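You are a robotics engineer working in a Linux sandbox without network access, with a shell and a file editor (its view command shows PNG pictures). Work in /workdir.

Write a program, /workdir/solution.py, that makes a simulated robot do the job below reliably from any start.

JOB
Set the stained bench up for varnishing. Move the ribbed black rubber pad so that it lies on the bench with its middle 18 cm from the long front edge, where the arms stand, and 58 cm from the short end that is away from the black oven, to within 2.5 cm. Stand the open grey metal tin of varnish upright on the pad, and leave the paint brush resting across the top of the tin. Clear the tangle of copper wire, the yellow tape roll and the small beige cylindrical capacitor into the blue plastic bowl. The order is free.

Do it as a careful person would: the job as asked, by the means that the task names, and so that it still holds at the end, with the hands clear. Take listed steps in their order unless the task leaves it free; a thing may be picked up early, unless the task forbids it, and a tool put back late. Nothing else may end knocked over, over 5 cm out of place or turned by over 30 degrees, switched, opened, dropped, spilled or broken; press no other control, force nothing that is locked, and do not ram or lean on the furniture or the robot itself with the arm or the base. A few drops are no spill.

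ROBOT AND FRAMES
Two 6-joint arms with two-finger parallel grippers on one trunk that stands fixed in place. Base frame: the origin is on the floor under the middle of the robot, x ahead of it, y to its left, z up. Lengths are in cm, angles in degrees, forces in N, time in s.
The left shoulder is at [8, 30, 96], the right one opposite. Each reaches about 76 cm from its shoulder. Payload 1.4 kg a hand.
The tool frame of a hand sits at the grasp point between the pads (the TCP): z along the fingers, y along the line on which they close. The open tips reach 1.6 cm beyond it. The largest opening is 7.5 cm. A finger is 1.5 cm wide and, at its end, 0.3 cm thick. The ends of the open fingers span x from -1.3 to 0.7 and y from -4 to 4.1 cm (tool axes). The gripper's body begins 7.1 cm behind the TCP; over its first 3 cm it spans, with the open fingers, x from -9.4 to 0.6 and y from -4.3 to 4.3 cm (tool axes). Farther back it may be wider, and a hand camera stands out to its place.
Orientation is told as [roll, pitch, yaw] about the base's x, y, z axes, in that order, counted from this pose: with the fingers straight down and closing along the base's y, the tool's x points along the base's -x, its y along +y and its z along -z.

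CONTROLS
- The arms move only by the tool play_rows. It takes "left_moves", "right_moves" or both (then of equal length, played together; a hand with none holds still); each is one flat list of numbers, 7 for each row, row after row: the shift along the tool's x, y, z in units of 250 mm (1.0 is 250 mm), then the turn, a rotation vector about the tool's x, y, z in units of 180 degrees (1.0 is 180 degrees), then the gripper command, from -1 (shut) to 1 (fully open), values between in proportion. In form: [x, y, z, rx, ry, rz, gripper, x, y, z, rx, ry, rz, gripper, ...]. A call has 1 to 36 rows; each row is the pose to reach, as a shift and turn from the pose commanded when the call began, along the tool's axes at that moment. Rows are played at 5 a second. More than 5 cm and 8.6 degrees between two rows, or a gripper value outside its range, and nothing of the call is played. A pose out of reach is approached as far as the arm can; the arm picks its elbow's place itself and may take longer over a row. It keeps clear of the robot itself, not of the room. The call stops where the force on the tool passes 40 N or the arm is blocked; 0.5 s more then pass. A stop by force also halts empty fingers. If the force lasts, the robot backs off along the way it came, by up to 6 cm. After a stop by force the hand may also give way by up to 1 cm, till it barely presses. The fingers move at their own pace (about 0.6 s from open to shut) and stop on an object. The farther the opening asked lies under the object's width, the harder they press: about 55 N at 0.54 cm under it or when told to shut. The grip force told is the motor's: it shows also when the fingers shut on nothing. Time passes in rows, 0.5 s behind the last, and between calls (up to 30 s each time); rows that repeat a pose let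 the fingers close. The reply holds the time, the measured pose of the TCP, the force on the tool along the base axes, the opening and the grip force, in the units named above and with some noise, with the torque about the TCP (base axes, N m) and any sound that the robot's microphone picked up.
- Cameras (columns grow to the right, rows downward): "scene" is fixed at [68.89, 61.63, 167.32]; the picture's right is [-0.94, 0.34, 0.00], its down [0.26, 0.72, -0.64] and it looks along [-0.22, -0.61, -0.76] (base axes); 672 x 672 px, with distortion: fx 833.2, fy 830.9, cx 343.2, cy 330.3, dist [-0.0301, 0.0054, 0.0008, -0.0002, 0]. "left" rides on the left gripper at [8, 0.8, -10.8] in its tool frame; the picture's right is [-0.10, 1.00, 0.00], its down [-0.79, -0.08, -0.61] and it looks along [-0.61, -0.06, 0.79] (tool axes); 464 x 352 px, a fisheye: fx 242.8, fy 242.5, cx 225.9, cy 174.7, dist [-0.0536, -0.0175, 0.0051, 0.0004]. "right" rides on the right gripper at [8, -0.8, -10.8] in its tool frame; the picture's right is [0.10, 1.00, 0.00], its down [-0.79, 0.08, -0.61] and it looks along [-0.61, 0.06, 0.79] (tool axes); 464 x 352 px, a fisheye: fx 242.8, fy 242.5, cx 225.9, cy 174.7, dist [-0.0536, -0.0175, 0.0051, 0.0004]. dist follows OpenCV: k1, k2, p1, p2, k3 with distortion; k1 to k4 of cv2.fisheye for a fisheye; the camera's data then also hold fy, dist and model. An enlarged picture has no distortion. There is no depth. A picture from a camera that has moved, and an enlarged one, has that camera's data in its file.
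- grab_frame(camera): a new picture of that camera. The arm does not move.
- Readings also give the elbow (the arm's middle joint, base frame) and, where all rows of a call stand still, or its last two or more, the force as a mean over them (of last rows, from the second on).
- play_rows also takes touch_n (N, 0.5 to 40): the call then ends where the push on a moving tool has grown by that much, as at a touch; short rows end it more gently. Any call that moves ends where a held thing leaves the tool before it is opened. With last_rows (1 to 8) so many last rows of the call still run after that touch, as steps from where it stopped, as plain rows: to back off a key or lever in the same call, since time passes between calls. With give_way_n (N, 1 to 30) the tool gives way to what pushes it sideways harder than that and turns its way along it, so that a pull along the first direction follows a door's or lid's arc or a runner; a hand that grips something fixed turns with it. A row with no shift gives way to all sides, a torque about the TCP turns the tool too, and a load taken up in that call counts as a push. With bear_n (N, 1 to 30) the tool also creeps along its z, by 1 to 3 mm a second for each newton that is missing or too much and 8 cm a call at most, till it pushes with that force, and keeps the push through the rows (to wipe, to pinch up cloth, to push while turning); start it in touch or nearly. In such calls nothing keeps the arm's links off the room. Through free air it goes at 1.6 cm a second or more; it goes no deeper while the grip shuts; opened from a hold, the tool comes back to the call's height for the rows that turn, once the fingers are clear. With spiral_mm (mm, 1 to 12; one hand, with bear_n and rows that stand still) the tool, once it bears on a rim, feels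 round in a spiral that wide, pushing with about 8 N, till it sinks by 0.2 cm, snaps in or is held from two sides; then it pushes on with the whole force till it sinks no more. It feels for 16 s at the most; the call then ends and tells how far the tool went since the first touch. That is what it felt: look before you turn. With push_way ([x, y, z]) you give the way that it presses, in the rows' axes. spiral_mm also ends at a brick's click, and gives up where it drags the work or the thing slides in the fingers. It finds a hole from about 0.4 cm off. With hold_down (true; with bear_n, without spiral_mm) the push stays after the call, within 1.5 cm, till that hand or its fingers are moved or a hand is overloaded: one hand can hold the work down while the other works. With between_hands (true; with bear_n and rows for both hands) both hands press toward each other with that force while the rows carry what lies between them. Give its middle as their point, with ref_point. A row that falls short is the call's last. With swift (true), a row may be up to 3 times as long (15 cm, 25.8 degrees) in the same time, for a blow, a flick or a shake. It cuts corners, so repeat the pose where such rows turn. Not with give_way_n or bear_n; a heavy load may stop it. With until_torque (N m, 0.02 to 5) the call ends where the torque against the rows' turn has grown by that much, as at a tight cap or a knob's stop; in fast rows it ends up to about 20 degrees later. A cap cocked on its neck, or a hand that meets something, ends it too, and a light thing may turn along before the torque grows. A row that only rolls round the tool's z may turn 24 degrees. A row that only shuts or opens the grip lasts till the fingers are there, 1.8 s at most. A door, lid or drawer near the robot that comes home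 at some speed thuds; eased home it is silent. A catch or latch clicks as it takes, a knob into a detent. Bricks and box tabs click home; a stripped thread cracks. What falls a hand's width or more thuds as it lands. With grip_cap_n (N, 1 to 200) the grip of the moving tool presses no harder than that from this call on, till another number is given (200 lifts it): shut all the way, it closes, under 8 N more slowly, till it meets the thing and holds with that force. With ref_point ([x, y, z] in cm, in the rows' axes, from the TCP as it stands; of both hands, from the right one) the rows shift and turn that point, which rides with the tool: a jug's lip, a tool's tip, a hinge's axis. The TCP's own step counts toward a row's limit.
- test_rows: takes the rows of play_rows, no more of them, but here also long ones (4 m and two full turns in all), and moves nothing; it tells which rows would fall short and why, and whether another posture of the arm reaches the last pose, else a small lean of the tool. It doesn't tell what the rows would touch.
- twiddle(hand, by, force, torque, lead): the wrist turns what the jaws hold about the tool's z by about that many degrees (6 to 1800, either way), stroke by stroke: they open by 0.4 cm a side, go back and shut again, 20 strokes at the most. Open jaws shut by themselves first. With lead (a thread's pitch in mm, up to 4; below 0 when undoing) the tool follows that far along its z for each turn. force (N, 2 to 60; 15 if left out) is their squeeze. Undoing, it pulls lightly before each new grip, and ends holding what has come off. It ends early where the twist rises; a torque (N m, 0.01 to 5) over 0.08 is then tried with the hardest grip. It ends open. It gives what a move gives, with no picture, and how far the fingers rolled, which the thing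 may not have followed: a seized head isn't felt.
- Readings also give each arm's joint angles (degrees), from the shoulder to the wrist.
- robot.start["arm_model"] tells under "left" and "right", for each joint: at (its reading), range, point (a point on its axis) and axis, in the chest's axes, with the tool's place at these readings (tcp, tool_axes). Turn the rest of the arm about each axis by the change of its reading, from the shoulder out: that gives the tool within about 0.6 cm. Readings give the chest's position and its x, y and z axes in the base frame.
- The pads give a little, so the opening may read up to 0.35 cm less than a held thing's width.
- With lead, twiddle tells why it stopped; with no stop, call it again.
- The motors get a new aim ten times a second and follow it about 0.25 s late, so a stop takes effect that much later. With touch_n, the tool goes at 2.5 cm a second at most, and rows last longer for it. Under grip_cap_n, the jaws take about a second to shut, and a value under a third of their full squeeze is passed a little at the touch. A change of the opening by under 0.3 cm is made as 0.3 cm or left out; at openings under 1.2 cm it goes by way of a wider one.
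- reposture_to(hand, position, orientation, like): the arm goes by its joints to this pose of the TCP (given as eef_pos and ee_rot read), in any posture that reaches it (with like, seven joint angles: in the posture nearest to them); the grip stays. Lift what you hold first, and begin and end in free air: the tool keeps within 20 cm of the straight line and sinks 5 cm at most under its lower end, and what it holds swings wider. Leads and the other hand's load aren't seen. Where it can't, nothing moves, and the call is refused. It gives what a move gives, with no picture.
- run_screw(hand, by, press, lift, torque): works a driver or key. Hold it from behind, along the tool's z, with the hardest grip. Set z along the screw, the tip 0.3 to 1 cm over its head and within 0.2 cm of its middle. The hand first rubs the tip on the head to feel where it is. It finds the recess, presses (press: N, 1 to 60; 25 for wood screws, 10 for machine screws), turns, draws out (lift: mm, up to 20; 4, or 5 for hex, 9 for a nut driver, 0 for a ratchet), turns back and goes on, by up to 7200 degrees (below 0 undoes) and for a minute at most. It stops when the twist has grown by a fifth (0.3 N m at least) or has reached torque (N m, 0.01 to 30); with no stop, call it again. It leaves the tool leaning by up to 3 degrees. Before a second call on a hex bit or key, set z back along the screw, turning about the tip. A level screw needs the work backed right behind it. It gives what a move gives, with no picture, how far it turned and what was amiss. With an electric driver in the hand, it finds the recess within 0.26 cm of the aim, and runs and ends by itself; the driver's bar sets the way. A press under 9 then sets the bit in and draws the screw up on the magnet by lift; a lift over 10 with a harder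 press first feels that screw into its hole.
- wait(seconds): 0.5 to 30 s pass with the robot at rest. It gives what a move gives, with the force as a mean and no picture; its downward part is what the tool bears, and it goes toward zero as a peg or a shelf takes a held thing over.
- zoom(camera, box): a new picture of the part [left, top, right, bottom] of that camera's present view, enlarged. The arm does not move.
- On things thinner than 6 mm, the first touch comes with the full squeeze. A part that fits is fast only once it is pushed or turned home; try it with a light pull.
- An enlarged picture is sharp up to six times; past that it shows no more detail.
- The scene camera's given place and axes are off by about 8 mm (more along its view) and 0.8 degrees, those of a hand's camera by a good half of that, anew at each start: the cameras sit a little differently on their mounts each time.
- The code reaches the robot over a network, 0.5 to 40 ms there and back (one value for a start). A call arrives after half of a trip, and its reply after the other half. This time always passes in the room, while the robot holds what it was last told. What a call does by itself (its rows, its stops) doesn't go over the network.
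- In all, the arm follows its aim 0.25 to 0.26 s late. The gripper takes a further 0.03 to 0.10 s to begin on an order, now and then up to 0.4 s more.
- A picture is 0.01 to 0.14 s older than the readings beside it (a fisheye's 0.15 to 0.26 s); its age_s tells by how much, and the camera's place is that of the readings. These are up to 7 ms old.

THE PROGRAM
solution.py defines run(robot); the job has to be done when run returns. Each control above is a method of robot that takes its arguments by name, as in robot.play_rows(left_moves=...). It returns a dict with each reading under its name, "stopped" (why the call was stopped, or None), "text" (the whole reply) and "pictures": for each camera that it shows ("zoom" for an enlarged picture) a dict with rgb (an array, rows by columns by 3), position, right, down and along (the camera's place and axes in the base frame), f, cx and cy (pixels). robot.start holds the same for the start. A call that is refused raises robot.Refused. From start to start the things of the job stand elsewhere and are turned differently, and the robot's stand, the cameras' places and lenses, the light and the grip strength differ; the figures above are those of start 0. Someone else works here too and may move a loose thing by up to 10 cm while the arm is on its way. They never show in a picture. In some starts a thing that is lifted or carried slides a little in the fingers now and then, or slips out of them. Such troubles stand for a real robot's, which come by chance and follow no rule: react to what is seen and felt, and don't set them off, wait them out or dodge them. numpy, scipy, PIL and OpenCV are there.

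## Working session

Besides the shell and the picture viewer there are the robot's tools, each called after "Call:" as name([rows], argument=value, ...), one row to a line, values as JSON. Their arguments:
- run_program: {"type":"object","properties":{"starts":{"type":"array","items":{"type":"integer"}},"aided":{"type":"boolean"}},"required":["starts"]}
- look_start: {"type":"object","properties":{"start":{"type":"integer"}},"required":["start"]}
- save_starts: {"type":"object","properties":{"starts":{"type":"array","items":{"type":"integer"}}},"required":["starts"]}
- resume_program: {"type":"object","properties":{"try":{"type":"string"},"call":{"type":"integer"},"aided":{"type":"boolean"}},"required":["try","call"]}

Start 0 reads:
t: 0.0
left_eef_pos: [30.74, 29.85, 88.45]
left_ee_rot: [-0.3, -0.5, -0.4]
left_ft_force: [0.5, 0.3, 0.4]
left_ft_torque: [0.0, -0.02, -0.01]
left_gripper_width: 7.5
left_grasp_force: 0.0
left_joint angles: [0.1, 7.9, 0.0, 118.3, 53.3, 89.7, -0.2]
left_elbow: [11.6, 30.0, 122.2]
right_eef_pos: [30.7, -30.27, 88.46]
right_ee_rot: [-0.5, -0.4, 0.0]
right_ft_force: [-0.2, 0.2, 0.3]
right_ft_torque: [0.02, 0.0, -0.01]
right_gripper_width: 7.5
right_grasp_force: 0.0
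right_joint angles: [-0.3, 7.9, 0.0, 118.3, 53.4, 90.5, -0.3]
right_elbow: [11.62, -29.99, 122.11]
chest position: [-0.01, 0.01, 96.01]
chest axes: [[1.0, 0.0, 0.0], [0.0, 1.0, 0.0], [0.0, 0.0, 1.0]]
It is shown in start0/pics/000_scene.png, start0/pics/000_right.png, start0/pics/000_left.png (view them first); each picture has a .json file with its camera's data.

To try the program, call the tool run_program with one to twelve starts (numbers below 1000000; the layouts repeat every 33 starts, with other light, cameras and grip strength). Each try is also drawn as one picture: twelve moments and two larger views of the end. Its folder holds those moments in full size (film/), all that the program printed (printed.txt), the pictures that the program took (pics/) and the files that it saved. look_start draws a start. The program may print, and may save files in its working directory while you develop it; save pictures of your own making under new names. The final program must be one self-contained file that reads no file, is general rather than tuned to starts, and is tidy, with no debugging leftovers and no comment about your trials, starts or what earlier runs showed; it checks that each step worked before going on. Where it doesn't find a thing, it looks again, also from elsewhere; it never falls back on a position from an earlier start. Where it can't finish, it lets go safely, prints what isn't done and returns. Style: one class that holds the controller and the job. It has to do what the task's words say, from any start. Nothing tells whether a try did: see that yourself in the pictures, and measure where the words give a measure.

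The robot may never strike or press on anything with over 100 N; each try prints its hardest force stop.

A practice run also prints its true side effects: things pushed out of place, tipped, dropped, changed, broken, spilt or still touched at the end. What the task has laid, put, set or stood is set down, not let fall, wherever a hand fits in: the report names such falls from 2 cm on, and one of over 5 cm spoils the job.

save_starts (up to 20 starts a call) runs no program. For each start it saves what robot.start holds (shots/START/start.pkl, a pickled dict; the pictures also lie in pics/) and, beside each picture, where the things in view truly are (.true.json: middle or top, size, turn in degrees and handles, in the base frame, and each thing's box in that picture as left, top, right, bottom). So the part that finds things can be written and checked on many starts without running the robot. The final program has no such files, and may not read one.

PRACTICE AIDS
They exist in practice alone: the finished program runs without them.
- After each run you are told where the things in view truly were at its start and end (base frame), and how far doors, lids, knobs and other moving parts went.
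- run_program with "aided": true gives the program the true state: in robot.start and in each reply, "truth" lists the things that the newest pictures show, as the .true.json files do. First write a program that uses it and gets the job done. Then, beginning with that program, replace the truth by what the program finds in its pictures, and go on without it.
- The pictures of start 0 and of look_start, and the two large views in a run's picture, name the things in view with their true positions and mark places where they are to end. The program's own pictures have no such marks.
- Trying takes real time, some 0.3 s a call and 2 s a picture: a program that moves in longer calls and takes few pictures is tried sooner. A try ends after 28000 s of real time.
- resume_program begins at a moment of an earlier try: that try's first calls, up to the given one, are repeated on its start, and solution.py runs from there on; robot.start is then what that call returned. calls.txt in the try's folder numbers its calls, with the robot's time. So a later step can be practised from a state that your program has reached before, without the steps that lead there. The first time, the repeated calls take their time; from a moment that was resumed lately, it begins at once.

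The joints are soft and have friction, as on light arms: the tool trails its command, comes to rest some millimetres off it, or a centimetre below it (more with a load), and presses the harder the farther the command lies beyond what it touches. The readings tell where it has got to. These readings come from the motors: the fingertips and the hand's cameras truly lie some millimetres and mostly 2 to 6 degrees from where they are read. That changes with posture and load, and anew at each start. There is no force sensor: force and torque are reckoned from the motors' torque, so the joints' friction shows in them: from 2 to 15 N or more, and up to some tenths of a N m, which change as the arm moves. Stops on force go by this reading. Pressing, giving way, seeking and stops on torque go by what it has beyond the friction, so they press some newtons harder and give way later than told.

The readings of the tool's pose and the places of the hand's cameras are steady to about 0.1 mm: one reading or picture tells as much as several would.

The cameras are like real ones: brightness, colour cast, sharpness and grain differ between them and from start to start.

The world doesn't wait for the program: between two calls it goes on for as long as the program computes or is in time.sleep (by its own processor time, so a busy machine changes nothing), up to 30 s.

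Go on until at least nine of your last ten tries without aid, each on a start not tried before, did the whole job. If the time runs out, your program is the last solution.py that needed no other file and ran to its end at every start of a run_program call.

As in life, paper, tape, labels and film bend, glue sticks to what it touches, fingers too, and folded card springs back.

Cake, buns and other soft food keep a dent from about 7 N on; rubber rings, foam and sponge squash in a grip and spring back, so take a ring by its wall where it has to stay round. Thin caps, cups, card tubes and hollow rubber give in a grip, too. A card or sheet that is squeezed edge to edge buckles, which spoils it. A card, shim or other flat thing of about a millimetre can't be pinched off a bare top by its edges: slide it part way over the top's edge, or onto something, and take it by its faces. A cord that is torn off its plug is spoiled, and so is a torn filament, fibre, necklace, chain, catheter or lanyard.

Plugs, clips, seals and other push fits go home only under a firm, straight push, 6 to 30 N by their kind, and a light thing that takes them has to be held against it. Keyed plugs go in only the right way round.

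```bash
cd /workdir; ls -laR . | head -50; cat start0/pics/*.json; nproc; free -g; python3 -c "import cv2, numpy, scipy; print(cv2.__version__, numpy.__version__, scipy.__version__)"; pip list 2>/dev/null
```

```text
.:
total 16
drwxr-xr-x  4 agent agent 4096 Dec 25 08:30 .
drwxr-xr-x 22 root  root  4096 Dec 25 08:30 ..
drwxr-xr-x  2 agent agent 4096 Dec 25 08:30 pics
drwxr-xr-x  3 agent agent 4096 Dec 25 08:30 start0

./pics:
total 8
drwxr-xr-x 2 agent agent 4096 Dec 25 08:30 .
drwxr-xr-x 4 agent agent 4096 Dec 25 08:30 ..

./start0:
total 12
drwxr-xr-x 3 agent agent 4096 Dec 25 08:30 .
drwxr-xr-x 4 agent agent 4096 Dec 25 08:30 ..
drwxr-xr-x 2 agent agent 4096 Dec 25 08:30 pics

./start0/pics:
total 1140
drwxr-xr-x 2 agent agent   4096 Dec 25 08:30 .
drwxr-xr-x 3 agent agent   4096 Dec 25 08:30 ..
-rw-r--r-- 1 agent agent    272 Jan  1  1970 000_left.json
-rw-r--r-- 1 agent agent 256915 Jan  1  1970 000_left.png
-rw-r--r-- 1 agent agent    274 Jan  1  1970 000_right.json
-rw-r--r-- 1 agent agent 262273 Jan  1  1970 000_right.png
-rw-r--r-- 1 agent agent    274 Jan  1  1970 000_scene.json
-rw-r--r-- 1 agent agent 622046 Jan  1  1970 000_scene.png
{"position": [22.71, 30.63, 99.11], "right": [0.1031, 0.9947, -0.0066], "down": [0.781, -0.0768, 0.6198], "along": [0.616, -0.0691, -0.7848], "f": 242.8, "cx": 225.9, "cy": 174.7, "fy": 242.5, "dist": [-0.0536, -0.0175, 0.0051, 0.0004], "model": "fisheye", "age_s": 0.184}{"position": [22.66, -30.97, 99.25], "right": [-0.0982, 0.9951, -0.0106], "down": [0.7827, 0.0838, 0.6167], "along": [0.6146, 0.0522, -0.7871], "f": 242.8, "cx": 225.9, "cy": 174.7, "fy": 242.5, "dist": [-0.0536, -0.0175, 0.0051, 0.0004], "model": "fisheye", "age_s": 0.217}{"position": [68.89, 61.63, 167.32], "right": [-0.9397, 0.342, 0.0], "down": [0.2615, 0.7185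, -0.6445], "along": [-0.2204, -0.6056, -0.7646], "f": 833.2, "cx": 343.2, "cy": 330.3, "fy": 830.9, "dist": [-0.0301, 0.0054, 0.0008, -0.0002, 0], "model": "radial", "age_s": 0.107}2
               total        used        free      shared  buff/cache   available
Mem:               3           0           3           0           0           3
Swap:              0           0           0
4.12.0 2.3.5 1.16.1
```

View /workdir/start0/pics/000_scene.png

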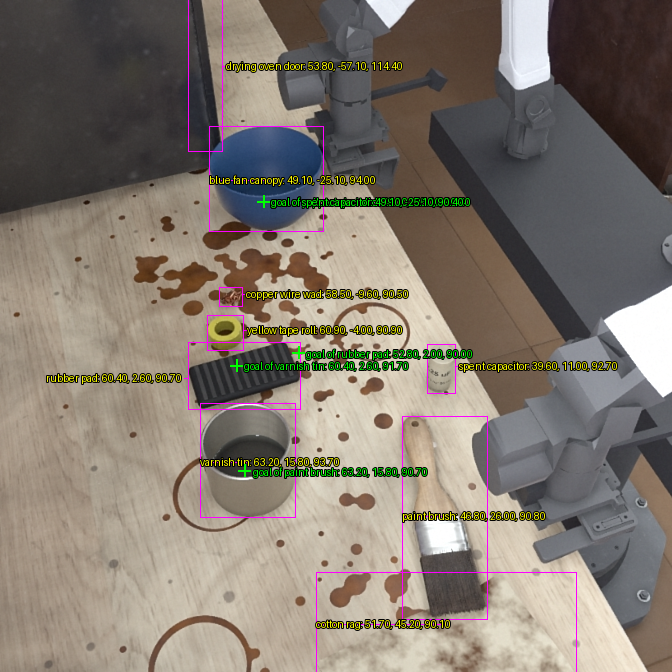

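View /workdir/start0/pics/000_left.png

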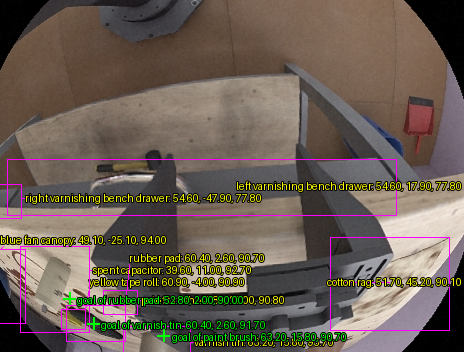

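View /workdir/start0/pics/000_right.png

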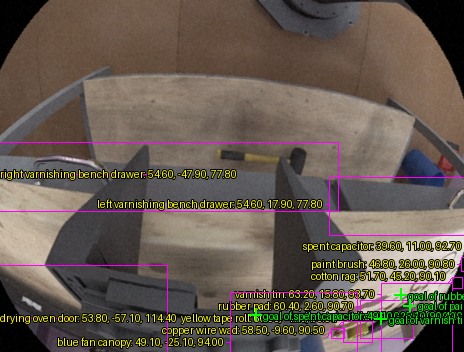

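Call:
save_starts(starts=[0,1,2,3,4,5,6,7,8,9,10,11,12,13,14,15,16,17,18,19])

```text
shots/0: start.pkl, pics/000_scene.true.json, pics/000_right.true.json, pics/000_left.true.json
shots/1: start.pkl, pics/000_scene.true.json, pics/000_right.true.json, pics/000_left.true.json
shots/2: start.pkl, pics/000_scene.true.json, pics/000_right.true.json, pics/000_left.true.json
shots/3: start.pkl, pics/000_scene.true.json, pics/000_right.true.json, pics/000_left.true.json
shots/4: start.pkl, pics/000_scene.true.json, pics/000_right.true.json, pics/000_left.true.json
shots/5: start.pkl, pics/000_scene.true.json, pics/000_right.true.json, pics/000_left.true.json
shots/6: start.pkl, pics/000_scene.true.json, pics/000_right.true.json, pics/000_left.true.json
shots/7: start.pkl, pics/000_scene.true.json, pics/000_right.true.json, pics/000_left.true.json
shots/8: start.pkl, pics/000_scene.true.json, pics/000_right.true.json, pics/000_left.true.json
shots/9: start.pkl, pics/000_scene.true.json, pics/000_right.true.json, pics/000_left.true.json
shots/10: start.pkl, pics/000_scene.true.json, pics/000_right.true.json, pics/000_left.true.json
shots/11: start.pkl, pics/000_scene.true.json, pics/000_right.true.json, pics/000_left.true.json
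shots/12: start.pkl, pics/000_scene.true.json, pics/000_right.true.json, pics/000_left.true.json
shots/13: start.pkl, pics/000_scene.true.json, pics/000_right.true.json, pics/000_left.true.json
shots/14: start.pkl, pics/000_scene.true.json, pics/000_right.true.json, pics/000_left.true.json
shots/15: start.pkl, pics/000_scene.true.json, pics/000_right.true.json, pics/000_left.true.json
shots/16: start.pkl, pics/000_scene.true.json, pics/000_right.true.json, pics/000_left.true.json
shots/17: start.pkl, pics/000_scene.true.json, pics/000_right.true.json, pics/000_left.true.json
shots/18: start.pkl, pics/000_scene.true.json, pics/000_right.true.json, pics/000_left.true.json
shots/19: start.pkl, pics/000_scene.true.json, pics/000_right.true.json, pics/000_left.true.json
```

```bash
cd /workdir; ls -R shots/0 shots/1; cat shots/0/pics/000_scene.true.json; python3 -c "
import pickle
s=pickle.load(open('shots/0/start.pkl','rb'))
for k,v in s.items():
    if k=='pictures':
        for c,p in v.items(): print(c,{a:(b.shape if a=='rgb' else b) for a,b in p.items()})
    else: print(k,':',v)
"
```

```text
shots/0:
pics
start.pkl

shots/0/pics:
000_left.json
000_left.png
000_left.true.json
000_right.json
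000_right.png
000_right.true.json
000_scene.json
000_scene.png
000_scene.true.json

shots/1:
pics
start.pkl

shots/1/pics:
000_left.json
000_left.png
000_left.true.json
000_right.json
000_right.png
000_right.true.json
000_scene.json
000_scene.png
000_scene.true.json
{"time_s": 0.0, "things": [{"name": "copper wire wad", "centre": [58.5, -9.6, 90.5], "size": [3.2, 2.2, 1.1], "yaw": 38.0, "tilt": 0, "foot_top_z": [90.0, 91.1], "box": [219, 287, 242, 306]}, {"name": "canopy blue", "top": [49.1, -25.1, 90.4], "size": [7.6, 7.6], "yaw": 18.0}, {"name": "yellow tape roll", "centre": [60.9, -4.0, 90.9], "size": [4.0, 4.0, 1.8], "yaw": -175.0, "tilt": 0, "foot_top_z": [90.0, 91.8], "box": [207, 315, 243, 350]}, {"name": "spent capacitor", "centre": [39.6, 11.0, 92.7], "size": [2.8, 2.8, 5.5], "yaw": 137.0, "tilt": 0, "foot_top_z": [90.0, 95.5], "box": [427, 344, 455, 393]}, {"name": "rubber pad", "centre": [60.4, 2.6, 90.7], "size": [12.0, 6.0, 1.4], "yaw": 180.0, "tilt": 0, "foot_top_z": [90.0, 91.4], "box": [188, 342, 300, 409]}, {"name": "varnishing bench top", "top": [67.3, -15.0, 90.0], "size": [148.8, 63.8], "yaw": -90.0}, {"name": "varnish tin", "centre": [63.2, 15.8, 93.7], "size": [9.0, 9.0, 7.5], "yaw": 151.0, "tilt": 0, "foot_top_z": [90.0, 97.5], "box": [200, 403, 295, 517]}, {"name": "paint brush", "centre": [46.8, 26.0, 90.8], "size": [22.0, 5.1, 1.7], "yaw": 78.0, "tilt": 0, "foot_top_z": [90.0, 91.7], "handles": [[45.5, 19.7, 90.8]], "box": [402, 416, 487, 619]}, {"name": "blue fan canopy", "centre": [49.1, -25.1, 94.0], "size": [15.0, 14.3, 8.0], "yaw": 18.0, "tilt": 0, "foot_top_z": [90.0, 98.0], "box": [209, 126, 323, 231]}, {"name": "cotton rag", "centre": [51.7, 45.2, 90.1], "corners": [[41.1, 53.8, 90.1], [43.3, 34.2, 90.1], [63.0, 36.3, 90.1], [60.8, 55.9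, 90.1]], "top_z": 90.2, "own_corners": [[63.0, 36.3, 90.1], [60.8, 55.9, 90.1], [41.1, 53.8, 90.1], [43.3, 34.2, 90.1]], "lies_open": 1.0, "box": [316, 572, 576, 675]}, {"name": "left varnishing bench drawer", "centre": [54.6, 17.9, 77.8], "handles": [[36.4, 17.9, 79.8]], "moves": "slides", "axis": [-1.0, 0.0, 0.0], "now": 0.0, "shut_open": [0.0, 41.5]}, {"name": "right varnishing bench drawer", "centre": [54.6, -47.9, 77.8], "handles": [[36.4, -47.9, 79.8]], "moves": "slides", "axis": [-1.0, 0.0, 0.0], "now": 0.0, "shut_open": [0.0, 41.5]}, {"name": "drying oven door", "centre": [53.8, -57.1, 114.4], "handles": [[49.3, -56.7, 133.8]], "moves": "turns", "axis": [0.0, -1.0, 0.0], "pivot": [53.7, -61.0, 92.2], "now": -0.0, "shut_open": [0.0, 88.0], "box": [188, -13, 222, 151]}]}stopped : None
text : t: 0.0
left_eef_pos: [30.74, 29.85, 88.45]
left_ee_rot: [-0.3, -0.5, -0.4]
left_ft_force: [0.5, 0.3, 0.4]
left_ft_torque: [0.0, -0.02, -0.01]
left_gripper_width: 7.5
left_grasp_force: 0.0
left_joint angles: [0.1, 7.9, 0.0, 118.3, 53.3, 89.7, -0.2]
left_elbow: [11.6, 30.0, 122.2]
right_eef_pos: [30.7, -30.27, 88.46]
right_ee_rot: [-0.5, -0.4, 0.0]
right_ft_force: [-0.2, 0.2, 0.3]
right_ft_torque: [0.02, 0.0, -0.01]
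right_gripper_width: 7.5
right_grasp_force: 0.0
right_joint angles: [-0.3, 7.9, 0.0, 118.3, 53.4, 90.5, -0.3]
right_elbow: [11.62, -29.99, 122.11]
chest position: [-0.01, 0.01, 96.01]
chest axes: [[1.0, 0.0, 0.0], [0.0, 1.0, 0.0], [0.0, 0.0, 1.0]]
t : 0.0
left_eef_pos : [30.74, 29.85, 88.45]
left_ee_rot : [-0.3, -0.5, -0.4]
left_ft_force : [0.5, 0.3, 0.4]
left_ft_torque : [0.0, -0.02, -0.01]
left_gripper_width : 7.5
left_grasp_force : 0.0
left_joint angles : [0.1, 7.9, 0.0, 118.3, 53.3, 89.7, -0.2]
left_elbow : [11.6, 30.0, 122.2]
right_eef_pos : [30.7, -30.27, 88.46]
right_ee_rot : [-0.5, -0.4, 0.0]
right_ft_force : [-0.2, 0.2, 0.3]
right_ft_torque : [0.02, 0.0, -0.01]
right_gripper_width : 7.5
right_grasp_force : 0.0
right_joint angles : [-0.3, 7.9, 0.0, 118.3, 53.4, 90.5, -0.3]
right_elbow : [11.62, -29.99, 122.11]
chest position : [-0.01, 0.01, 96.01]
chest axes : [[1.0, 0.0, 0.0], [0.0, 1.0, 0.0], [0.0, 0.0, 1.0]]
scene {'position': array([ 68.89,  61.63, 167.32]), 'right': array([-0.9397,  0.342 ,  0.    ]), 'down': array([ 0.2615,  0.7185, -0.6445]), 'along': array([-0.2204, -0.6056, -0.7646]), 'f': 833.2, 'cx': 343.2, 'cy': 330.3, 'fy': 830.9, 'dist': array([-0.0301,  0.0054,  0.0008, -0.0002,  0.    ]), 'model': 'radial', 'age_s': 0.107, 'rgb': (672, 672, 3)}
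right {'position': array([ 22.66, -30.97,  99.25]), 'right': array([-0.0982,  0.9951, -0.0106]), 'down': array([0.7827, 0.0838, 0.6167]), 'along': array([ 0.6146,  0.0522, -0.7871]), 'f': 242.8, 'cx': 225.9, 'cy': 174.7, 'fy': 242.5, 'dist': array([-0.0536, -0.0175,  0.0051,  0.0004]), 'model': 'fisheye', 'age_s': 0.217, 'rgb': (352, 464, 3)}
left {'position': array([22.71, 30.63, 99.11]), 'right': array([ 0.1031,  0.9947, -0.0066]), 'down': array([ 0.781 , -0.0768,  0.6198]), 'along': array([ 0.616 , -0.0691, -0.7848]), 'f': 242.8, 'cx': 225.9, 'cy': 174.7, 'fy': 242.5, 'dist': array([-0.0536, -0.0175,  0.0051,  0.0004]), 'model': 'fisheye', 'age_s': 0.184, 'rgb': (352, 464, 3)}
arm_model : {'left': {'at': [0.14, 7.89, 0.0, 118.33, 53.3, 89.67, -0.22], 'range': [[-148.0, 173.0], [-88.0, 118.0], [0.0, 0.0], [2.0, 175.0], [-88.0, 88.0], [2.0, 178.0], [-118.0, 118.0]], 'point': [[6.0, 30.0, -4.09], [8.0, 29.99, 0.0], [8.0, 29.99, 0.0], [11.62, 29.98, 26.15], [34.94, 29.93, 16.51], [38.95, 29.92, 9.15], [35.03, 29.91, 5.58]], 'axis': [[0.0, 0.0, -1.0], [0.0024, 1.0, 0.0], [0.0, 0.0, 0.0], [0.0024, 1.0, 0.0], [0.0024, 1.0, 0.0], [1.0, -0.0024, 0.0084], [-0.0084, 0.0058, 0.9999]], 'slides': [False, False, False, False, False, False, False], 'tcp': [30.74, 29.86, -7.55], 'tool_axes': [[-0.9999, 0.0062, -0.0084], [0.0062, 1.0, -0.0058], [0.0084, -0.0058, -0.9999]]}, 'right': {'at': [-0.26, 7.94, 0.0, 118.31, 53.4, 90.45, -0.27], 'range': [[-148.0, 173.0], [-88.0, 118.0], [0.0, 0.0], [2.0, 175.0], [-88.0, 88.0], [2.0, 178.0], [-118.0, 118.0]], 'point': [[6.0, -30.0, -4.09], [8.0, -30.01, 0.0], [8.0, -30.01, 0.0], [11.65, -30.02, 26.15], [34.95, -30.13, 16.5], [38.95, -30.15, 9.12], [35.02, -30.16, 5.57]], 'axis': [[0.0, 0.0, 1.0], [0.0045, 1.0, 0.0], [0.0, 0.0, 0.0], [0.0045, 1.0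, 0.0], [0.0045, 1.0, 0.0], [-1.0, 0.0045, -0.0062], [0.0062, -0.0079, -1.0]], 'slides': [False, False, False, False, False, False, False], 'tcp': [30.7, -30.26, -7.56], 'tool_axes': [[-1.0, -0.0002, -0.0062], [-0.0002, 1.0, -0.0079], [0.0062, -0.0079, -1.0]]}}
```

Call:
save_starts(starts=[20,21,22,23,24,25,26,27,28,29,30,31,32,33,34,35,36,37,38,39])

```text
shots/20: start.pkl, pics/000_scene.true.json, pics/000_right.true.json, pics/000_left.true.json
shots/21: start.pkl, pics/000_scene.true.json, pics/000_right.true.json, pics/000_left.true.json
shots/22: start.pkl, pics/000_scene.true.json, pics/000_right.true.json, pics/000_left.true.json
shots/23: start.pkl, pics/000_scene.true.json, pics/000_right.true.json, pics/000_left.true.json
shots/24: start.pkl, pics/000_scene.true.json, pics/000_right.true.json, pics/000_left.true.json
shots/25: start.pkl, pics/000_scene.true.json, pics/000_right.true.json, pics/000_left.true.json
shots/26: start.pkl, pics/000_scene.true.json, pics/000_right.true.json, pics/000_left.true.json
shots/27: start.pkl, pics/000_scene.true.json, pics/000_right.true.json, pics/000_left.true.json
shots/28: start.pkl, pics/000_scene.true.json, pics/000_right.true.json, pics/000_left.true.json
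shots/29: start.pkl, pics/000_scene.true.json, pics/000_right.true.json, pics/000_left.true.json
shots/30: start.pkl, pics/000_scene.true.json, pics/000_right.true.json, pics/000_left.true.json
shots/31: start.pkl, pics/000_scene.true.json, pics/000_right.true.json, pics/000_left.true.json
shots/32: start.pkl, pics/000_scene.true.json, pics/000_right.true.json, pics/000_left.true.json
shots/33: start.pkl, pics/000_scene.true.json, pics/000_right.true.json, pics/000_left.true.json
shots/34: start.pkl, pics/000_scene.true.json, pics/000_right.true.json, pics/000_left.true.json
shots/35: start.pkl, pics/000_scene.true.json, pics/000_right.true.json, pics/000_left.true.json
shots/36: start.pkl, pics/000_scene.true.json, pics/000_right.true.json, pics/000_left.true.json
shots/37: start.pkl, pics/000_scene.true.json, pics/000_right.true.json, pics/000_left.true.json
shots/38: start.pkl, pics/000_scene.true.json, pics/000_right.true.json, pics/000_left.true.json
shots/39: start.pkl, pics/000_scene.true.json, pics/000_right.true.json, pics/000_left.true.json
```

```bash
cd /workdir; cat > summ.py <<'E'
import pickle,json,sys,numpy as np
for i in range(0,40):
    s=pickle.load(open(f'shots/{i}/start.pkl','rb'))
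    T={}
    for c in ['scene','left','right']:
        for t in json.load(open(f'shots/{i}/pics/000_{c}.true.json'))['things']:
            T.setdefault(t['name'],t)
    p=s['pictures']['scene']
    print(i,'cam',p['position'],p['along'],p['f'],'L',s['left_eef_pos'],s['chest position'])
    for n,t in T.items():
        if 'drawer' in n: continue
        print('    ',n,t.get('centre',t.get('top')),t.get('size'),t.get('yaw'),t.get('tilt'))
E
python3 summ.py | head -190
```

```text
0 cam [ 68.89  61.63 167.32] [-0.2204 -0.6056 -0.7646] 833.2 L [30.74, 29.85, 88.45] [-0.01, 0.01, 96.01]
     copper wire wad [58.5, -9.6, 90.5] [3.2, 2.2, 1.1] 38.0 0
     canopy blue [49.1, -25.1, 90.4] [7.6, 7.6] 18.0 None
     yellow tape roll [60.9, -4.0, 90.9] [4.0, 4.0, 1.8] -175.0 0
     spent capacitor [39.6, 11.0, 92.7] [2.8, 2.8, 5.5] 137.0 0
     rubber pad [60.4, 2.6, 90.7] [12.0, 6.0, 1.4] 180.0 0
     varnishing bench top [67.3, -15.0, 90.0] [148.8, 63.8] -90.0 None
     varnish tin [63.2, 15.8, 93.7] [9.0, 9.0, 7.5] 151.0 0
     paint brush [46.8, 26.0, 90.8] [22.0, 5.1, 1.7] 78.0 0
     blue fan canopy [49.1, -25.1, 94.0] [15.0, 14.3, 8.0] 18.0 0
     cotton rag [51.7, 45.2, 90.1] None None None
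     drying oven door [53.8, -57.1, 114.4] None None None
1 cam [ 71.1  106.68 223.81] [-0.1612 -0.6445 -0.7474] 874.0 L [30.53, 30.25, 103.31] [-0.01, 0.01, 96.01]
     copper wire wad [39.7, -29.7, 90.5] [3.2, 2.2, 1.1] -122.0 0
     canopy blue [62.8, -27.5, 90.4] [7.6, 7.6] 74.0 None
     yellow tape roll [40.4, -9.4, 90.9] [4.0, 4.0, 1.8] -36.0 0
     spent capacitor [43.1, 13.4, 92.7] [2.8, 2.8, 5.5] 106.0 0
     rubber pad [53.2, -3.4, 90.7] [12.0, 6.0, 1.4] 180.0 0
     varnishing bench top [62.3, -20.0, 90.0] [148.8, 63.8] -90.0 None
     varnish tin [65.5, 14.2, 93.7] [9.0, 9.0, 7.5] 129.0 0
     paint brush [52.6, 23.6, 90.9] [22.0, 5.1, 1.7] -82.0 1
     cotton rag [46.7, 40.2, 90.1] None None None
     drying oven door [48.8, -62.1, 114.4] None None None
2 cam [ 10.36  51.35 168.45] [ 0.3055 -0.5283 -0.7922] 588.6 L [30.77, 29.76, 88.46] [0.01, 0.01, 96.0]
     copper wire wad [52.2, -4.7, 90.5] [3.2, 2.2, 1.1] 101.0 0
     canopy blue [47.6, -23.9, 90.4] [7.6, 7.6] 114.0 None
     yellow tape roll [36.6, -10.3, 90.9] [4.0, 4.0, 1.8] 175.0 0
     spent capacitor [39.6, 9.5, 92.7] [2.8, 2.8, 5.5] -132.0 0
     rubber pad [79.5, 5.2, 90.7] [12.0, 6.0, 1.4] 180.0 0
     varnishing bench top [67.3, -15.0, 90.0] [148.8, 63.8] -90.0 None
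     varnish tin [50.4, 6.0, 93.7] [9.0, 9.0, 7.5] -96.0 0
     paint brush [46.2, 33.3, 90.8] [22.0, 5.1, 1.7] -150.0 1
     blue fan canopy [47.6, -23.9, 94.0] [15.0, 14.3, 8.0] 114.0 0
     cotton rag [51.7, 45.2, 90.1] None None None
3 cam [ 33.39  76.61 152.82] [ 0.1332 -0.7974 -0.5885] 754.5 L [30.92, 30.33, 88.64] [0.01, -0.0, 95.99]
     copper wire wad [41.4, -16.3, 90.5] [3.2, 2.2, 1.1] -146.0 0
     canopy blue [73.1, -26.5, 90.4] [7.6, 7.6] 140.0 None
     yellow tape roll [45.8, -9.5, 90.9] [4.0, 4.0, 1.8] -93.0 0
     spent capacitor [47.9, -14.8, 92.7] [2.8, 2.8, 5.5] 89.0 0
     rubber pad [58.9, -9.6, 90.7] [12.0, 6.0, 1.4] 180.0 0
     varnishing bench top [67.3, -25.0, 90.0] [148.8, 63.8] -90.0 None
     varnish tin [69.3, 13.5, 93.7] [9.0, 9.0, 7.5] 81.0 0
     paint brush [49.2, 20.5, 90.8] [22.0, 5.1, 1.7] -68.0 1
     cotton rag [51.7, 35.2, 90.1] None None None
     blue fan canopy [73.1, -26.5, 94.0] [15.0, 14.3, 8.0] 140.0 0
4 cam [ 72.72  69.29 162.89] [-0.3189 -0.6183 -0.7183] 809.4 L [30.23, 30.0, 89.05] [0.0, 0.01, 96.01]
     copper wire wad [53.7, 2.4, 90.5] [3.2, 2.2, 1.1] 107.0 0
     canopy blue [57.8, -15.8, 90.4] [7.6, 7.6] -155.0 None
     yellow tape roll [45.3, 7.4, 90.9] [4.0, 4.0, 1.8] -54.0 0
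     spent capacitor [37.2, 20.1, 92.7] [2.8, 2.8, 5.5] -2.0 0
     rubber pad [65.6, 5.7, 90.7] [12.0, 6.0, 1.4] 180.0 0
     varnishing bench top [67.3, -5.0, 90.0] [148.8, 63.8] -90.0 None
     varnish tin [65.0, 32.7, 93.7] [9.0, 9.0, 7.5] 124.0 0
     paint brush [43.1, 40.9, 90.8] [22.0, 5.1, 1.7] -8.0 0
     blue fan canopy [57.8, -15.8, 94.0] [15.0, 14.3, 8.0] -155.0 0
     cotton rag [51.7, 55.2, 90.1] None None None
     drying oven door [53.8, -47.1, 114.4] None None None
5 cam [ 74.07  84.49 155.77] [-0.2466 -0.7244 -0.6438] 753.4 L [30.42, 30.09, 103.3] [-0.0, 0.01, 96.0]
     copper wire wad [42.2, 1.3, 90.5] [3.2, 2.2, 1.1] -133.0 0
     yellow tape roll [37.2, 10.0, 90.9] [4.0, 4.0, 1.8] 4.0 0
     spent capacitor [31.7, 22.8, 92.7] [2.8, 2.8, 5.5] -49.0 0
     rubber pad [54.6, 13.2, 90.7] [12.0, 6.0, 1.4] 180.0 0
     varnishing bench top [62.3, 0.0, 90.0] [148.8, 63.8] -90.0 None
     varnish tin [70.0, 25.2, 93.7] [9.0, 9.0, 7.5] 22.0 0
     paint brush [53.9, 45.4, 90.9] [22.0, 5.1, 1.7] -40.0 1
     drying oven door [48.8, -42.1, 114.4] None None None
     drying oven timer dial [47.3, -69.1, 106.6] None None None
     cotton rag [46.7, 60.2, 90.1] None None None
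6 cam [ 81.94  45.2  182.57] [-0.3979 -0.399  -0.8261] 776.7 L [30.59, 29.94, 103.32] [-0.0, -0.01, 96.03]
     copper wire wad [52.0, -4.0, 90.5] [3.2, 2.2, 1.1] -110.0 0
     canopy blue [60.5, -20.1, 90.4] [7.6, 7.6] 177.0 None
     yellow tape roll [34.4, 0.8, 90.9] [4.0, 4.0, 1.8] -63.0 0
     spent capacitor [39.5, 11.5, 92.7] [2.8, 2.8, 5.5] 83.0 0
     rubber pad [73.9, 7.3, 90.7] [12.0, 6.0, 1.4] 180.0 0
     varnishing bench top [62.3, -10.0, 90.0] [148.8, 63.8] -90.0 None
     varnish tin [58.6, 15.0, 93.7] [9.0, 9.0, 7.5] 116.0 0
     paint brush [44.9, 36.0, 90.8] [22.0, 5.1, 1.7] -94.0 1
     drying oven door [48.8, -52.1, 114.4] None None None
     cotton rag [46.7, 50.2, 90.1] None None None
     drying oven timer dial [47.3, -79.1, 106.6] None None None
7 cam [ 45.13  51.33 177.51] [ 0.0466 -0.6538 -0.7552] 769.5 L [30.71, 29.9, 88.45] [-0.02, 0.01, 96.02]
     copper wire wad [41.5, -40.6, 90.5] [3.2, 2.2, 1.1] 77.0 0
     canopy blue [58.9, -40.6, 90.4] [7.6, 7.6] 156.0 None
     yellow tape roll [44.9, -15.9, 90.9] [4.0, 4.0, 1.8] 90.0 0
     spent capacitor [55.5, -14.9, 92.7] [2.8, 2.8, 5.5] -138.0 0
     rubber pad [79.0, -20.3, 90.7] [12.0, 6.0, 1.4] 180.0 0
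     varnishing bench top [67.3, -30.0, 90.0] [148.8, 63.8] -90.0 None
     varnish tin [73.5, 3.4, 93.7] [9.0, 9.0, 7.5] 104.0 0
     paint brush [45.5, 13.7, 90.8] [22.0, 5.1, 1.7] -152.0 0
     cotton rag [51.7, 30.2, 90.1] None None None
     blue fan canopy [58.9, -40.6, 94.0] [15.0, 14.3, 8.0] 156.0 0
     drying oven door [53.8, -72.1, 114.4] None None None
8 cam [  9.31 -53.89 157.18] [ 0.3554  0.6464 -0.6752] 608.2 L [30.27, 29.88, 88.92] [-0.0, 0.01, 96.0]
     copper wire wad [41.8, 8.9, 90.5] [3.2, 2.2, 1.1] 72.0 0
     canopy blue [54.7, -9.6, 90.4] [7.6, 7.6] -138.0 None
     yellow tape roll [47.5, 14.1, 90.9] [4.0, 4.0, 1.8] -155.0 0
     spent capacitor [37.2, 20.9, 92.7] [2.8, 2.8, 5.5] -109.0 0
     rubber pad [61.4, 8.4, 90.7] [12.0, 6.0, 1.4] 180.0 0
     varnishing bench top [67.3, -5.0, 90.0] [148.8, 63.8] -90.0 None
     varnish tin [64.2, 25.7, 93.7] [9.0, 9.0, 7.5] -40.0 0
     paint brush [51.8, 30.3, 90.8] [22.0, 5.1, 1.7] 87.0 0
     blue fan canopy [54.7, -9.6, 94.0] [15.0, 14.3, 8.0] -138.0 0
     cotton rag [51.7, 55.2, 90.1] None None None
     drying oven door [53.8, -47.1, 114.4] None None None
9 cam [ 48.94  68.07 151.99] [-0.055  -0.7991 -0.5987] 787.5 L [30.56, 29.89, 103.31] [-0.02, 0.02, 96.01]
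     copper wire wad [53.1, -25.0, 90.5] [3.2, 2.2, 1.1] 124.0 0
     canopy blue [49.6, -41.4, 90.4] [7.6, 7.6] -52.0 None
     yellow tape roll [47.2, -9.4, 90.9] [4.0, 4.0, 1.8] -133.0 0
     spent capacitor [34.7, -18.0, 92.7] [2.8, 2.8, 5.5] 138.0 0
     rubber pad [64.6, -16.5, 90.7] [12.0, 6.0, 1.4] 180.0 0
     varnishing bench top [62.3, -30.0, 90.0] [148.8, 63.8] -90.0 None
     varnish tin [59.9, -4.4, 93.7] [9.0, 9.0, 7.5] 135.0 0
     paint brush [52.0, 14.5, 90.9] [22.0, 5.1, 1.7] -101.0 1
     cotton rag [46.7, 30.2, 90.1] None None None
     blue fan canopy [49.6, -41.4, 94.0] [15.0, 14.3, 8.0] -52.0 0
     drying oven door [48.8, -72.1, 114.4] None None None
10 cam [ 16.26 -60.1  203.  ] [ 0.2035  0.4685 -0.8597] 874.0 L [30.71, 30.03, 88.52] [0.02, -0.01, 95.99]
     copper wire wad [53.6, -8.8, 90.5] [3.2, 2.2, 1.1] 100.0 0
     canopy blue [50.6, -25.1, 90.4] [7.6, 7.6] -86.0 None
     yellow tape roll [39.3, -6.4, 90.9] [4.0, 4.0, 1.8] -42.0 0
     spent capacitor [45.0, 4.9, 92.7] [2.8, 2.8, 5.5] 146.0 0
     rubber pad [66.4, -4.8, 90.7] [12.0, 6.0, 1.4] 180.0 0
     varnishing bench top [67.3, -15.0, 90.0] [148.8, 63.8] -90.0 None
     varnish tin [57.0, 9.1, 93.7] [9.0, 9.0, 7.5] 127.0 0
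     paint brush [49.4, 32.7, 90.9] [22.0, 5.1, 1.7] -146.0 1
     blue fan canopy [50.6, -25.1, 94.0] [15.0, 14.3, 8.0] -86.0 0
     cotton rag [51.7, 45.2, 90.1] None None None
     drying oven door [53.8, -57.1, 114.4] None None None
11 cam [ 49.39  62.98 177.47] [-3.000e-04 -4.920e-01 -8.706e-01] 638.9 L [30.61, 30.22, 88.53] [-0.01, 0.02, 95.99]
     copper wire wad [38.4, 0.2, 90.5] [3.2, 2.2, 1.1] 97.0 0
     canopy blue [62.5, -4.9, 90.4] [7.6, 7.6] 71.0 None
     yellow tape roll [53.4, 11.8, 90.9] [4.0, 4.0, 1.8] 56.0 0
     spent capacitor [42.8, 15.2, 92.7] [2.8, 2.8, 5.5] 83.0 0
     rubber pad [80.4, 8.1, 90.7] [12.0, 6.0, 1.4] 180.0 0
     varnishing bench top [67.3, -5.0, 90.0] [148.8, 63.8] -90.0 None
     varnish tin [64.7, 22.1, 93.7] [9.0, 9.0, 7.5] -109.0 0
     paint brush [53.6, 41.2, 90.8] [22.0, 5.1, 1.7] 168.0 0
     cotton rag [51.7, 55.2, 90.1] None None None
     drying oven door [53.8, -47.1, 114.4] None None None
     blue fan canopy [62.5, -4.9, 94.0] [15.0, 14.3, 8.0] 71.0 0
12 cam [ 87.51 -36.88 177.15] [-0.3431  0.43   -0.8351] 721.5 L [30.68, 30.07, 88.5] [-0.0, -0.01, 96.01]
     copper wire wad [46.1, -0.8, 90.5] [3.2, 2.2, 1.1] 84.0 0
     canopy blue [74.3, -19.4, 90.4] [7.6, 7.6] -95.0 None
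     yellow tape roll [54.2, 5.5, 90.9] [4.0, 4.0, 1.8] 101.0 0
     spent capacitor [43.9, 4.0, 92.7] [2.8, 2.8, 5.5] -5.0 0
     rubber pad [79.8, 14.0, 90.7] [12.0, 6.0, 1.4] 180.0 0
     varnishing bench top [72.3, -10.0, 90.0] [148.8, 63.8] -90.0 None
     varnish tin [60.2, 23.5, 93.7] [9.0, 9.0, 7.5] 17.0 0
     paint brush [67.1, 35.6, 90.8] [22.0, 5.1, 1.7] 10.0 0
     cotton rag [56.7, 50.2, 90.1] None None None
     drying oven door [58.8, -52.1, 114.4] None None None
13 cam [ 68.6   80.56 165.28] [-0.3063 -0.6403 -0.7044] 800.3 L [30.57, 30.07, 103.22] [0.0, -0.01, 95.99]
     copper wire wad [43.8, 3.9, 90.5] [3.2, 2.2, 1.1] -70.0 0
     yellow tape roll [38.1, 10.2, 90.9] [4.0, 4.0, 1.8] -141.0 0
     spent capacitor [34.5, 21.9, 92.7] [2.8, 2.8, 5.5] -105.0 0
     rubber pad [62.1, 8.5, 90.7] [12.0, 6.0, 1.4] 180.0 0
     varnishing bench top [62.3, 0.0, 90.0] [148.8, 63.8] -90.0 None
     varnish tin [58.8, 31.8, 93.7] [9.0, 9.0, 7.5] 63.0 0
     paint brush [39.4, 47.9, 90.8] [22.0, 5.1, 1.7] -40.0 0
     drying oven door [48.8, -42.1, 114.4] None None None
     drying oven timer dial [47.3, -69.1, 106.6] None None None
     cotton rag [46.7, 60.2, 90.1] None None None
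14 cam [ 53.53  93.25 163.25] [-0.0264 -0.7114 -0.7023] 686.9 L [30.55, 30.02, 103.3] [-0.01, 0.01, 96.0]
     copper wire wad [43.7, -2.5, 90.5] [3.2, 2.2, 1.1] -108.0 0
     canopy blue [64.7, 4.2, 90.4] [7.6, 7.6] 179.0 None
     yellow tape roll [42.4, 13.5, 90.9] [4.0, 4.0, 1.8] -131.0 0
     spent capacitor [48.7, 23.5, 92.7] [2.8, 2.8, 5.5] -146.0 0
     rubber pad [72.9, 18.7, 90.7] [12.0, 6.0, 1.4] 180.0 0
     varnishing bench top [62.3, 0.0, 90.0] [148.8, 63.8] -90.0 None
     varnish tin [59.0, 29.0, 93.7] [9.0, 9.0, 7.5] -72.0 0
     paint brush [59.7, 49.1, 90.8] [22.0, 5.1, 1.7] -88.0 0
     drying oven door [48.8, -42.1, 114.4] None None None
     drying oven timer dial [47.3, -69.1, 106.6] None None None
     cotton rag [46.7, 60.2, 90.1] None None None
     drying oven temperature dial [47.3, -69.1, 124.0] None None None
     blue fan canopy [64.7, 4.2, 94.0] [15.0, 14.3, 8.0] 179.0 0
15 cam [ 17.58 -49.69 180.91] [ 0.2537  0.5266 -0.8114] 773.2 L [30.73, 30.06, 103.21] [0.01, 0.01, 96.0]
     copper wire wad [44.7, -9.0, 90.5] [3.2, 2.2, 1.1] -36.0 0
     canopy blue [48.7, -31.2, 90.4] [7.6, 7.6] 15.0 None
     yellow tape roll [36.3, -5.8, 90.9] [4.0, 4.0, 1.8] -56.0 0
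     spent capacitor [34.4, 13.5, 92.7] [2.8, 2.8, 5.5] -28.0 0
     rubber pad [71.0, -4.5, 90.7] [12.0, 6.0, 1.4] 180.0 0
     varnishing bench top [62.3, -20.0, 90.0] [148.8, 63.8] -90.0 None
     varnish tin [70.1, 13.8, 93.7] [9.0, 9.0, 7.5] -28.0 0
     paint brush [48.3, 28.4, 90.9] [22.0, 5.1, 1.7] 59.0 2
     cotton rag [46.7, 40.2, 90.1] None None None
     blue fan canopy [48.7, -31.2, 94.0] [15.0, 14.3, 8.0] 15.0 0
     drying oven door [48.8, -62.1, 114.4] None None None
16 cam [ 11.03 -71.47 207.72] [ 0.2056  0.508  -0.8365] 788.5 L [30.96, 29.95, 103.29] [-0.01, -0.01, 95.98]
     copper wire wad [35.3, -12.8, 90.5] [3.2, 2.2, 1.1] 22.0 0Traceback (most recent call last):
  File "/workdir/summ.py", line 12, in <module>
    print('    ',n,t.get('centre',t.get('top')),t.get('size'),t.get('yaw'),t.get('tilt'))
    ~~~~~^^^^^^^^^^^^^^^^^^^^^^^^^^^^^^^^^^^^^^^^^^^^^^^^^^^^^^^^^^^^^^^^^^^^^^^^^^^^^^^^
BrokenPipeError: [Errno 32] Broken pipe
```

```bash
cd /workdir; mkdir -p dev; cat > dev/mont.py <<'E'
import pickle,json,sys,numpy as np,cv2
def mont(ids,out,cols=3,cam='scene'):
    ims=[]
    for i in ids:
        s=pickle.load(open(f'shots/{i}/start.pkl','rb'))
        im=s['pictures'][cam]['rgb'][:,:,::-1].copy()
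        cv2.putText(im,str(i),(10,30),0,1,(0,255,0),2)
        ims.append(im)
    while len(ims)%cols: ims.append(ims[0]*0)
    cv2.imwrite(out,np.vstack([np.hstack(ims[r:r+cols]) for r in range(0,len(ims),cols)]))
for k in range(6):
    mont(range(6*k,6*k+6),f'dev/m{k}.png')
E
python3 dev/mont.py
cat > dev/tab.py <<'E'
import pickle,json,sys,numpy as np
names=['copper wire wad','yellow tape roll','spent capacitor','rubber pad','varnish tin','paint brush','blue fan canopy']
for i in range(0,40):
    s=pickle.load(open(f'shots/{i}/start.pkl','rb'))
    T={}
    for c in ['scene','left','right']:
        for t in json.load(open(f'shots/{i}/pics/000_{c}.true.json'))['things']:
            T.setdefault(t['name'],t)
    b=T['varnishing bench top']['top']
    out=f"{i:2d} b{b[0]-31.9:5.1f},{b[1]+74.4:5.1f},{b[2]} z{s['left_eef_pos'][2]:.0f} |"
    for n in names:
        t=T.get(n) or (T.get('canopy blue') if 'canopy' in n else None)
        if t is None: out+=' ---- |';continue
        c=t.get('centre',t.get('top'))
        out+=f"{c[0]:3.0f},{c[1]:4.0f}"+(f"@{t['yaw']:4.0f}" if n in('paint brush','rubber pad') else '')+'|'
    print(out)
E
python3 dev/tab.py
```

```text
 0 b 35.4, 59.4,90.0 z88 | 58, -10| 61,  -4| 40,  11| 60,   3@ 180| 63,  16| 47,  26@  78| 49, -25|
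 1 b 30.4, 54.4,90.0 z103 | 40, -30| 40,  -9| 43,  13| 53,  -3@ 180| 66,  14| 53,  24@ -82| 63, -28|
 2 b 35.4, 59.4,90.0 z88 | 52,  -5| 37, -10| 40,  10| 80,   5@ 180| 50,   6| 46,  33@-150| 48, -24|
 3 b 35.4, 49.4,90.0 z89 | 41, -16| 46, -10| 48, -15| 59, -10@ 180| 69,  14| 49,  20@ -68| 73, -26|
 4 b 35.4, 69.4,90.0 z89 | 54,   2| 45,   7| 37,  20| 66,   6@ 180| 65,  33| 43,  41@  -8| 58, -16|
 5 b 30.4, 74.4,90.0 z103 | 42,   1| 37,  10| 32,  23| 55,  13@ 180| 70,  25| 54,  45@ -40| ---- |
 6 b 30.4, 64.4,90.0 z103 | 52,  -4| 34,   1| 40,  12| 74,   7@ 180| 59,  15| 45,  36@ -94| 60, -20|
 7 b 35.4, 44.4,90.0 z88 | 42, -41| 45, -16| 56, -15| 79, -20@ 180| 74,   3| 46,  14@-152| 59, -41|
 8 b 35.4, 69.4,90.0 z89 | 42,   9| 48,  14| 37,  21| 61,   8@ 180| 64,  26| 52,  30@  87| 55, -10|
 9 b 30.4, 44.4,90.0 z103 | 53, -25| 47,  -9| 35, -18| 65, -16@ 180| 60,  -4| 52,  14@-101| 50, -41|
10 b 35.4, 59.4,90.0 z89 | 54,  -9| 39,  -6| 45,   5| 66,  -5@ 180| 57,   9| 49,  33@-146| 51, -25|
11 b 35.4, 69.4,90.0 z89 | 38,   0| 53,  12| 43,  15| 80,   8@ 180| 65,  22| 54,  41@ 168| 62,  -5|
12 b 40.4, 64.4,90.0 z88 | 46,  -1| 54,   6| 44,   4| 80,  14@ 180| 60,  24| 67,  36@  10| 74, -19|
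13 b 30.4, 74.4,90.0 z103 | 44,   4| 38,  10| 34,  22| 62,   8@ 180| 59,  32| 39,  48@ -40| ---- |
14 b 30.4, 74.4,90.0 z103 | 44,  -2| 42,  14| 49,  24| 73,  19@ 180| 59,  29| 60,  49@ -88| 65,   4|
15 b 30.4, 54.4,90.0 z103 | 45,  -9| 36,  -6| 34,  14| 71,  -4@ 180| 70,  14| 48,  28@  59| 49, -31|
16 b 30.4, 64.4,90.0 z103 | 35, -13| 45,  -1| 50,  13| 59,   2@ 180| 64,  20| 37,  26@ -59| 62, -14|
17 b 30.4, 54.4,90.0 z103 | 35, -16| 53, -11| 48,  -8| 75,  -7@ 180| 45,   6| 42,  29@  35| 64, -28|
18 b 30.4, 24.4,90.0 z103 | 39, -52| 48, -36| 51, -24| 73, -40@ 180| 68, -24| 59,  -4@   9| 53, -50|
19 b 30.4, 54.4,90.0 z103 | 39, -29| 39,  -7| 38,  11| 70, -18@ 180| 66,   7| 50,  30@ 142| 51, -26|
20 b 35.4, 69.4,90.0 z88 | 46,   6| 46,  -8| 39,  14| 69,  12@ 180| 69,  25| 44,  37@  50| 61,  -8|
21 b 30.4, 49.4,90.0 z103 | 43, -36| 52,  -8| 45, -17| 68, -13@ 180| 62,   6| 44,  21@  81| 63, -33|
22 b 35.4, 54.4,90.0 z88 | 44, -22| 48,   3| 52,   9| 58, -12@ 180| 64,  22| 44,  20@  93| 58, -30|
23 b 40.4,111.4,90.0 z103 | 56,  21| 53,  36| 35,  32| 61,  57@-135| 51,  65| 24,  57@ -22| 76,  33|
24 b 30.4, 74.4,90.0 z103 | 40,   7| 45,  -0| 53,  20| 71,  16@ 180| 64,  28| 38,  44@ -13| ---- |
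25 b 35.4, 69.4,90.0 z89 | 42,  -1| 56,  13| 42,  11| 71,   3@ 180| 65,  22| 49,  35@ 105| 56, -16|
26 b 35.4, 49.4,90.0 z88 | 41, -27| 52, -12| 52,  -2| 67,  -7@ 180| 67,  13| 55,  24@  99| 70, -25|
27 b 30.4, 54.4,90.0 z103 | 53, -20| 42, -11| 43,  12| 61,  -7@ 180| 62,   5| 60,  19@  -1| 68, -28|
28 b 30.4, 54.4,90.0 z103 | 34, -12| 44, -17| 42,   4| 60,  -7@ 180| 69,   5| 49,  28@-143| 66, -30|
29 b 30.4, 64.4,90.0 z103 | 35, -21| 45,  -2| 50,  19| 64,   5@ 180| 67,  22| 37,  26@ 121| 52, -16|
30 b 35.4, 69.4,90.0 z89 | 52,   5| 38,  10| 38,  16| 81,  10@ 180| 57,  22| 57,  44@-125| 62, -11|
31 b 35.4, 69.4,90.0 z88 | 40,   3| 55,  16| 40,  17| 59,   9@ 180| 66,  23| 42,  37@ -29| 63, -11|
32 b 30.4, 84.4,90.0 z103 | 34,   4| 37,  27| 33,  22| 71,  12@ 180| 68,  39| 39,  40@  10| 52,   6|
33 b 35.4, 59.4,90.0 z88 | 58, -10| 61,  -4| 40,  11| 60,   3@ 180| 63,  16| 47,  26@  78| 49, -25|
34 b 30.4, 54.4,90.0 z103 | 40, -30| 40,  -9| 43,  13| 53,  -3@ 180| 66,  14| 53,  24@ -82| 63, -28|
35 b 35.4, 59.4,90.0 z88 | 52,  -5| 37, -10| 40,  10| 80,   5@ 180| 50,   6| 46,  33@-150| 48, -24|
36 b 35.4, 49.4,90.0 z89 | 41, -16| 46, -10| 48, -15| 59, -10@ 180| 69,  14| 49,  20@ -68| 73, -26|
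37 b 35.4, 69.4,90.0 z89 | 54,   2| 45,   7| 37,  20| 66,   6@ 180| 65,  33| 43,  41@  -8| 58, -16|
38 b 30.4, 74.4,90.0 z103 | 42,   1| 37,  10| 32,  23| 55,  13@ 180| 70,  25| 54,  45@ -40| ---- |
39 b 30.4, 64.4,90.0 z103 | 52,  -4| 34,   1| 40,  12| 74,   7@ 180| 59,  15| 45,  36@ -94| 60, -20|
```

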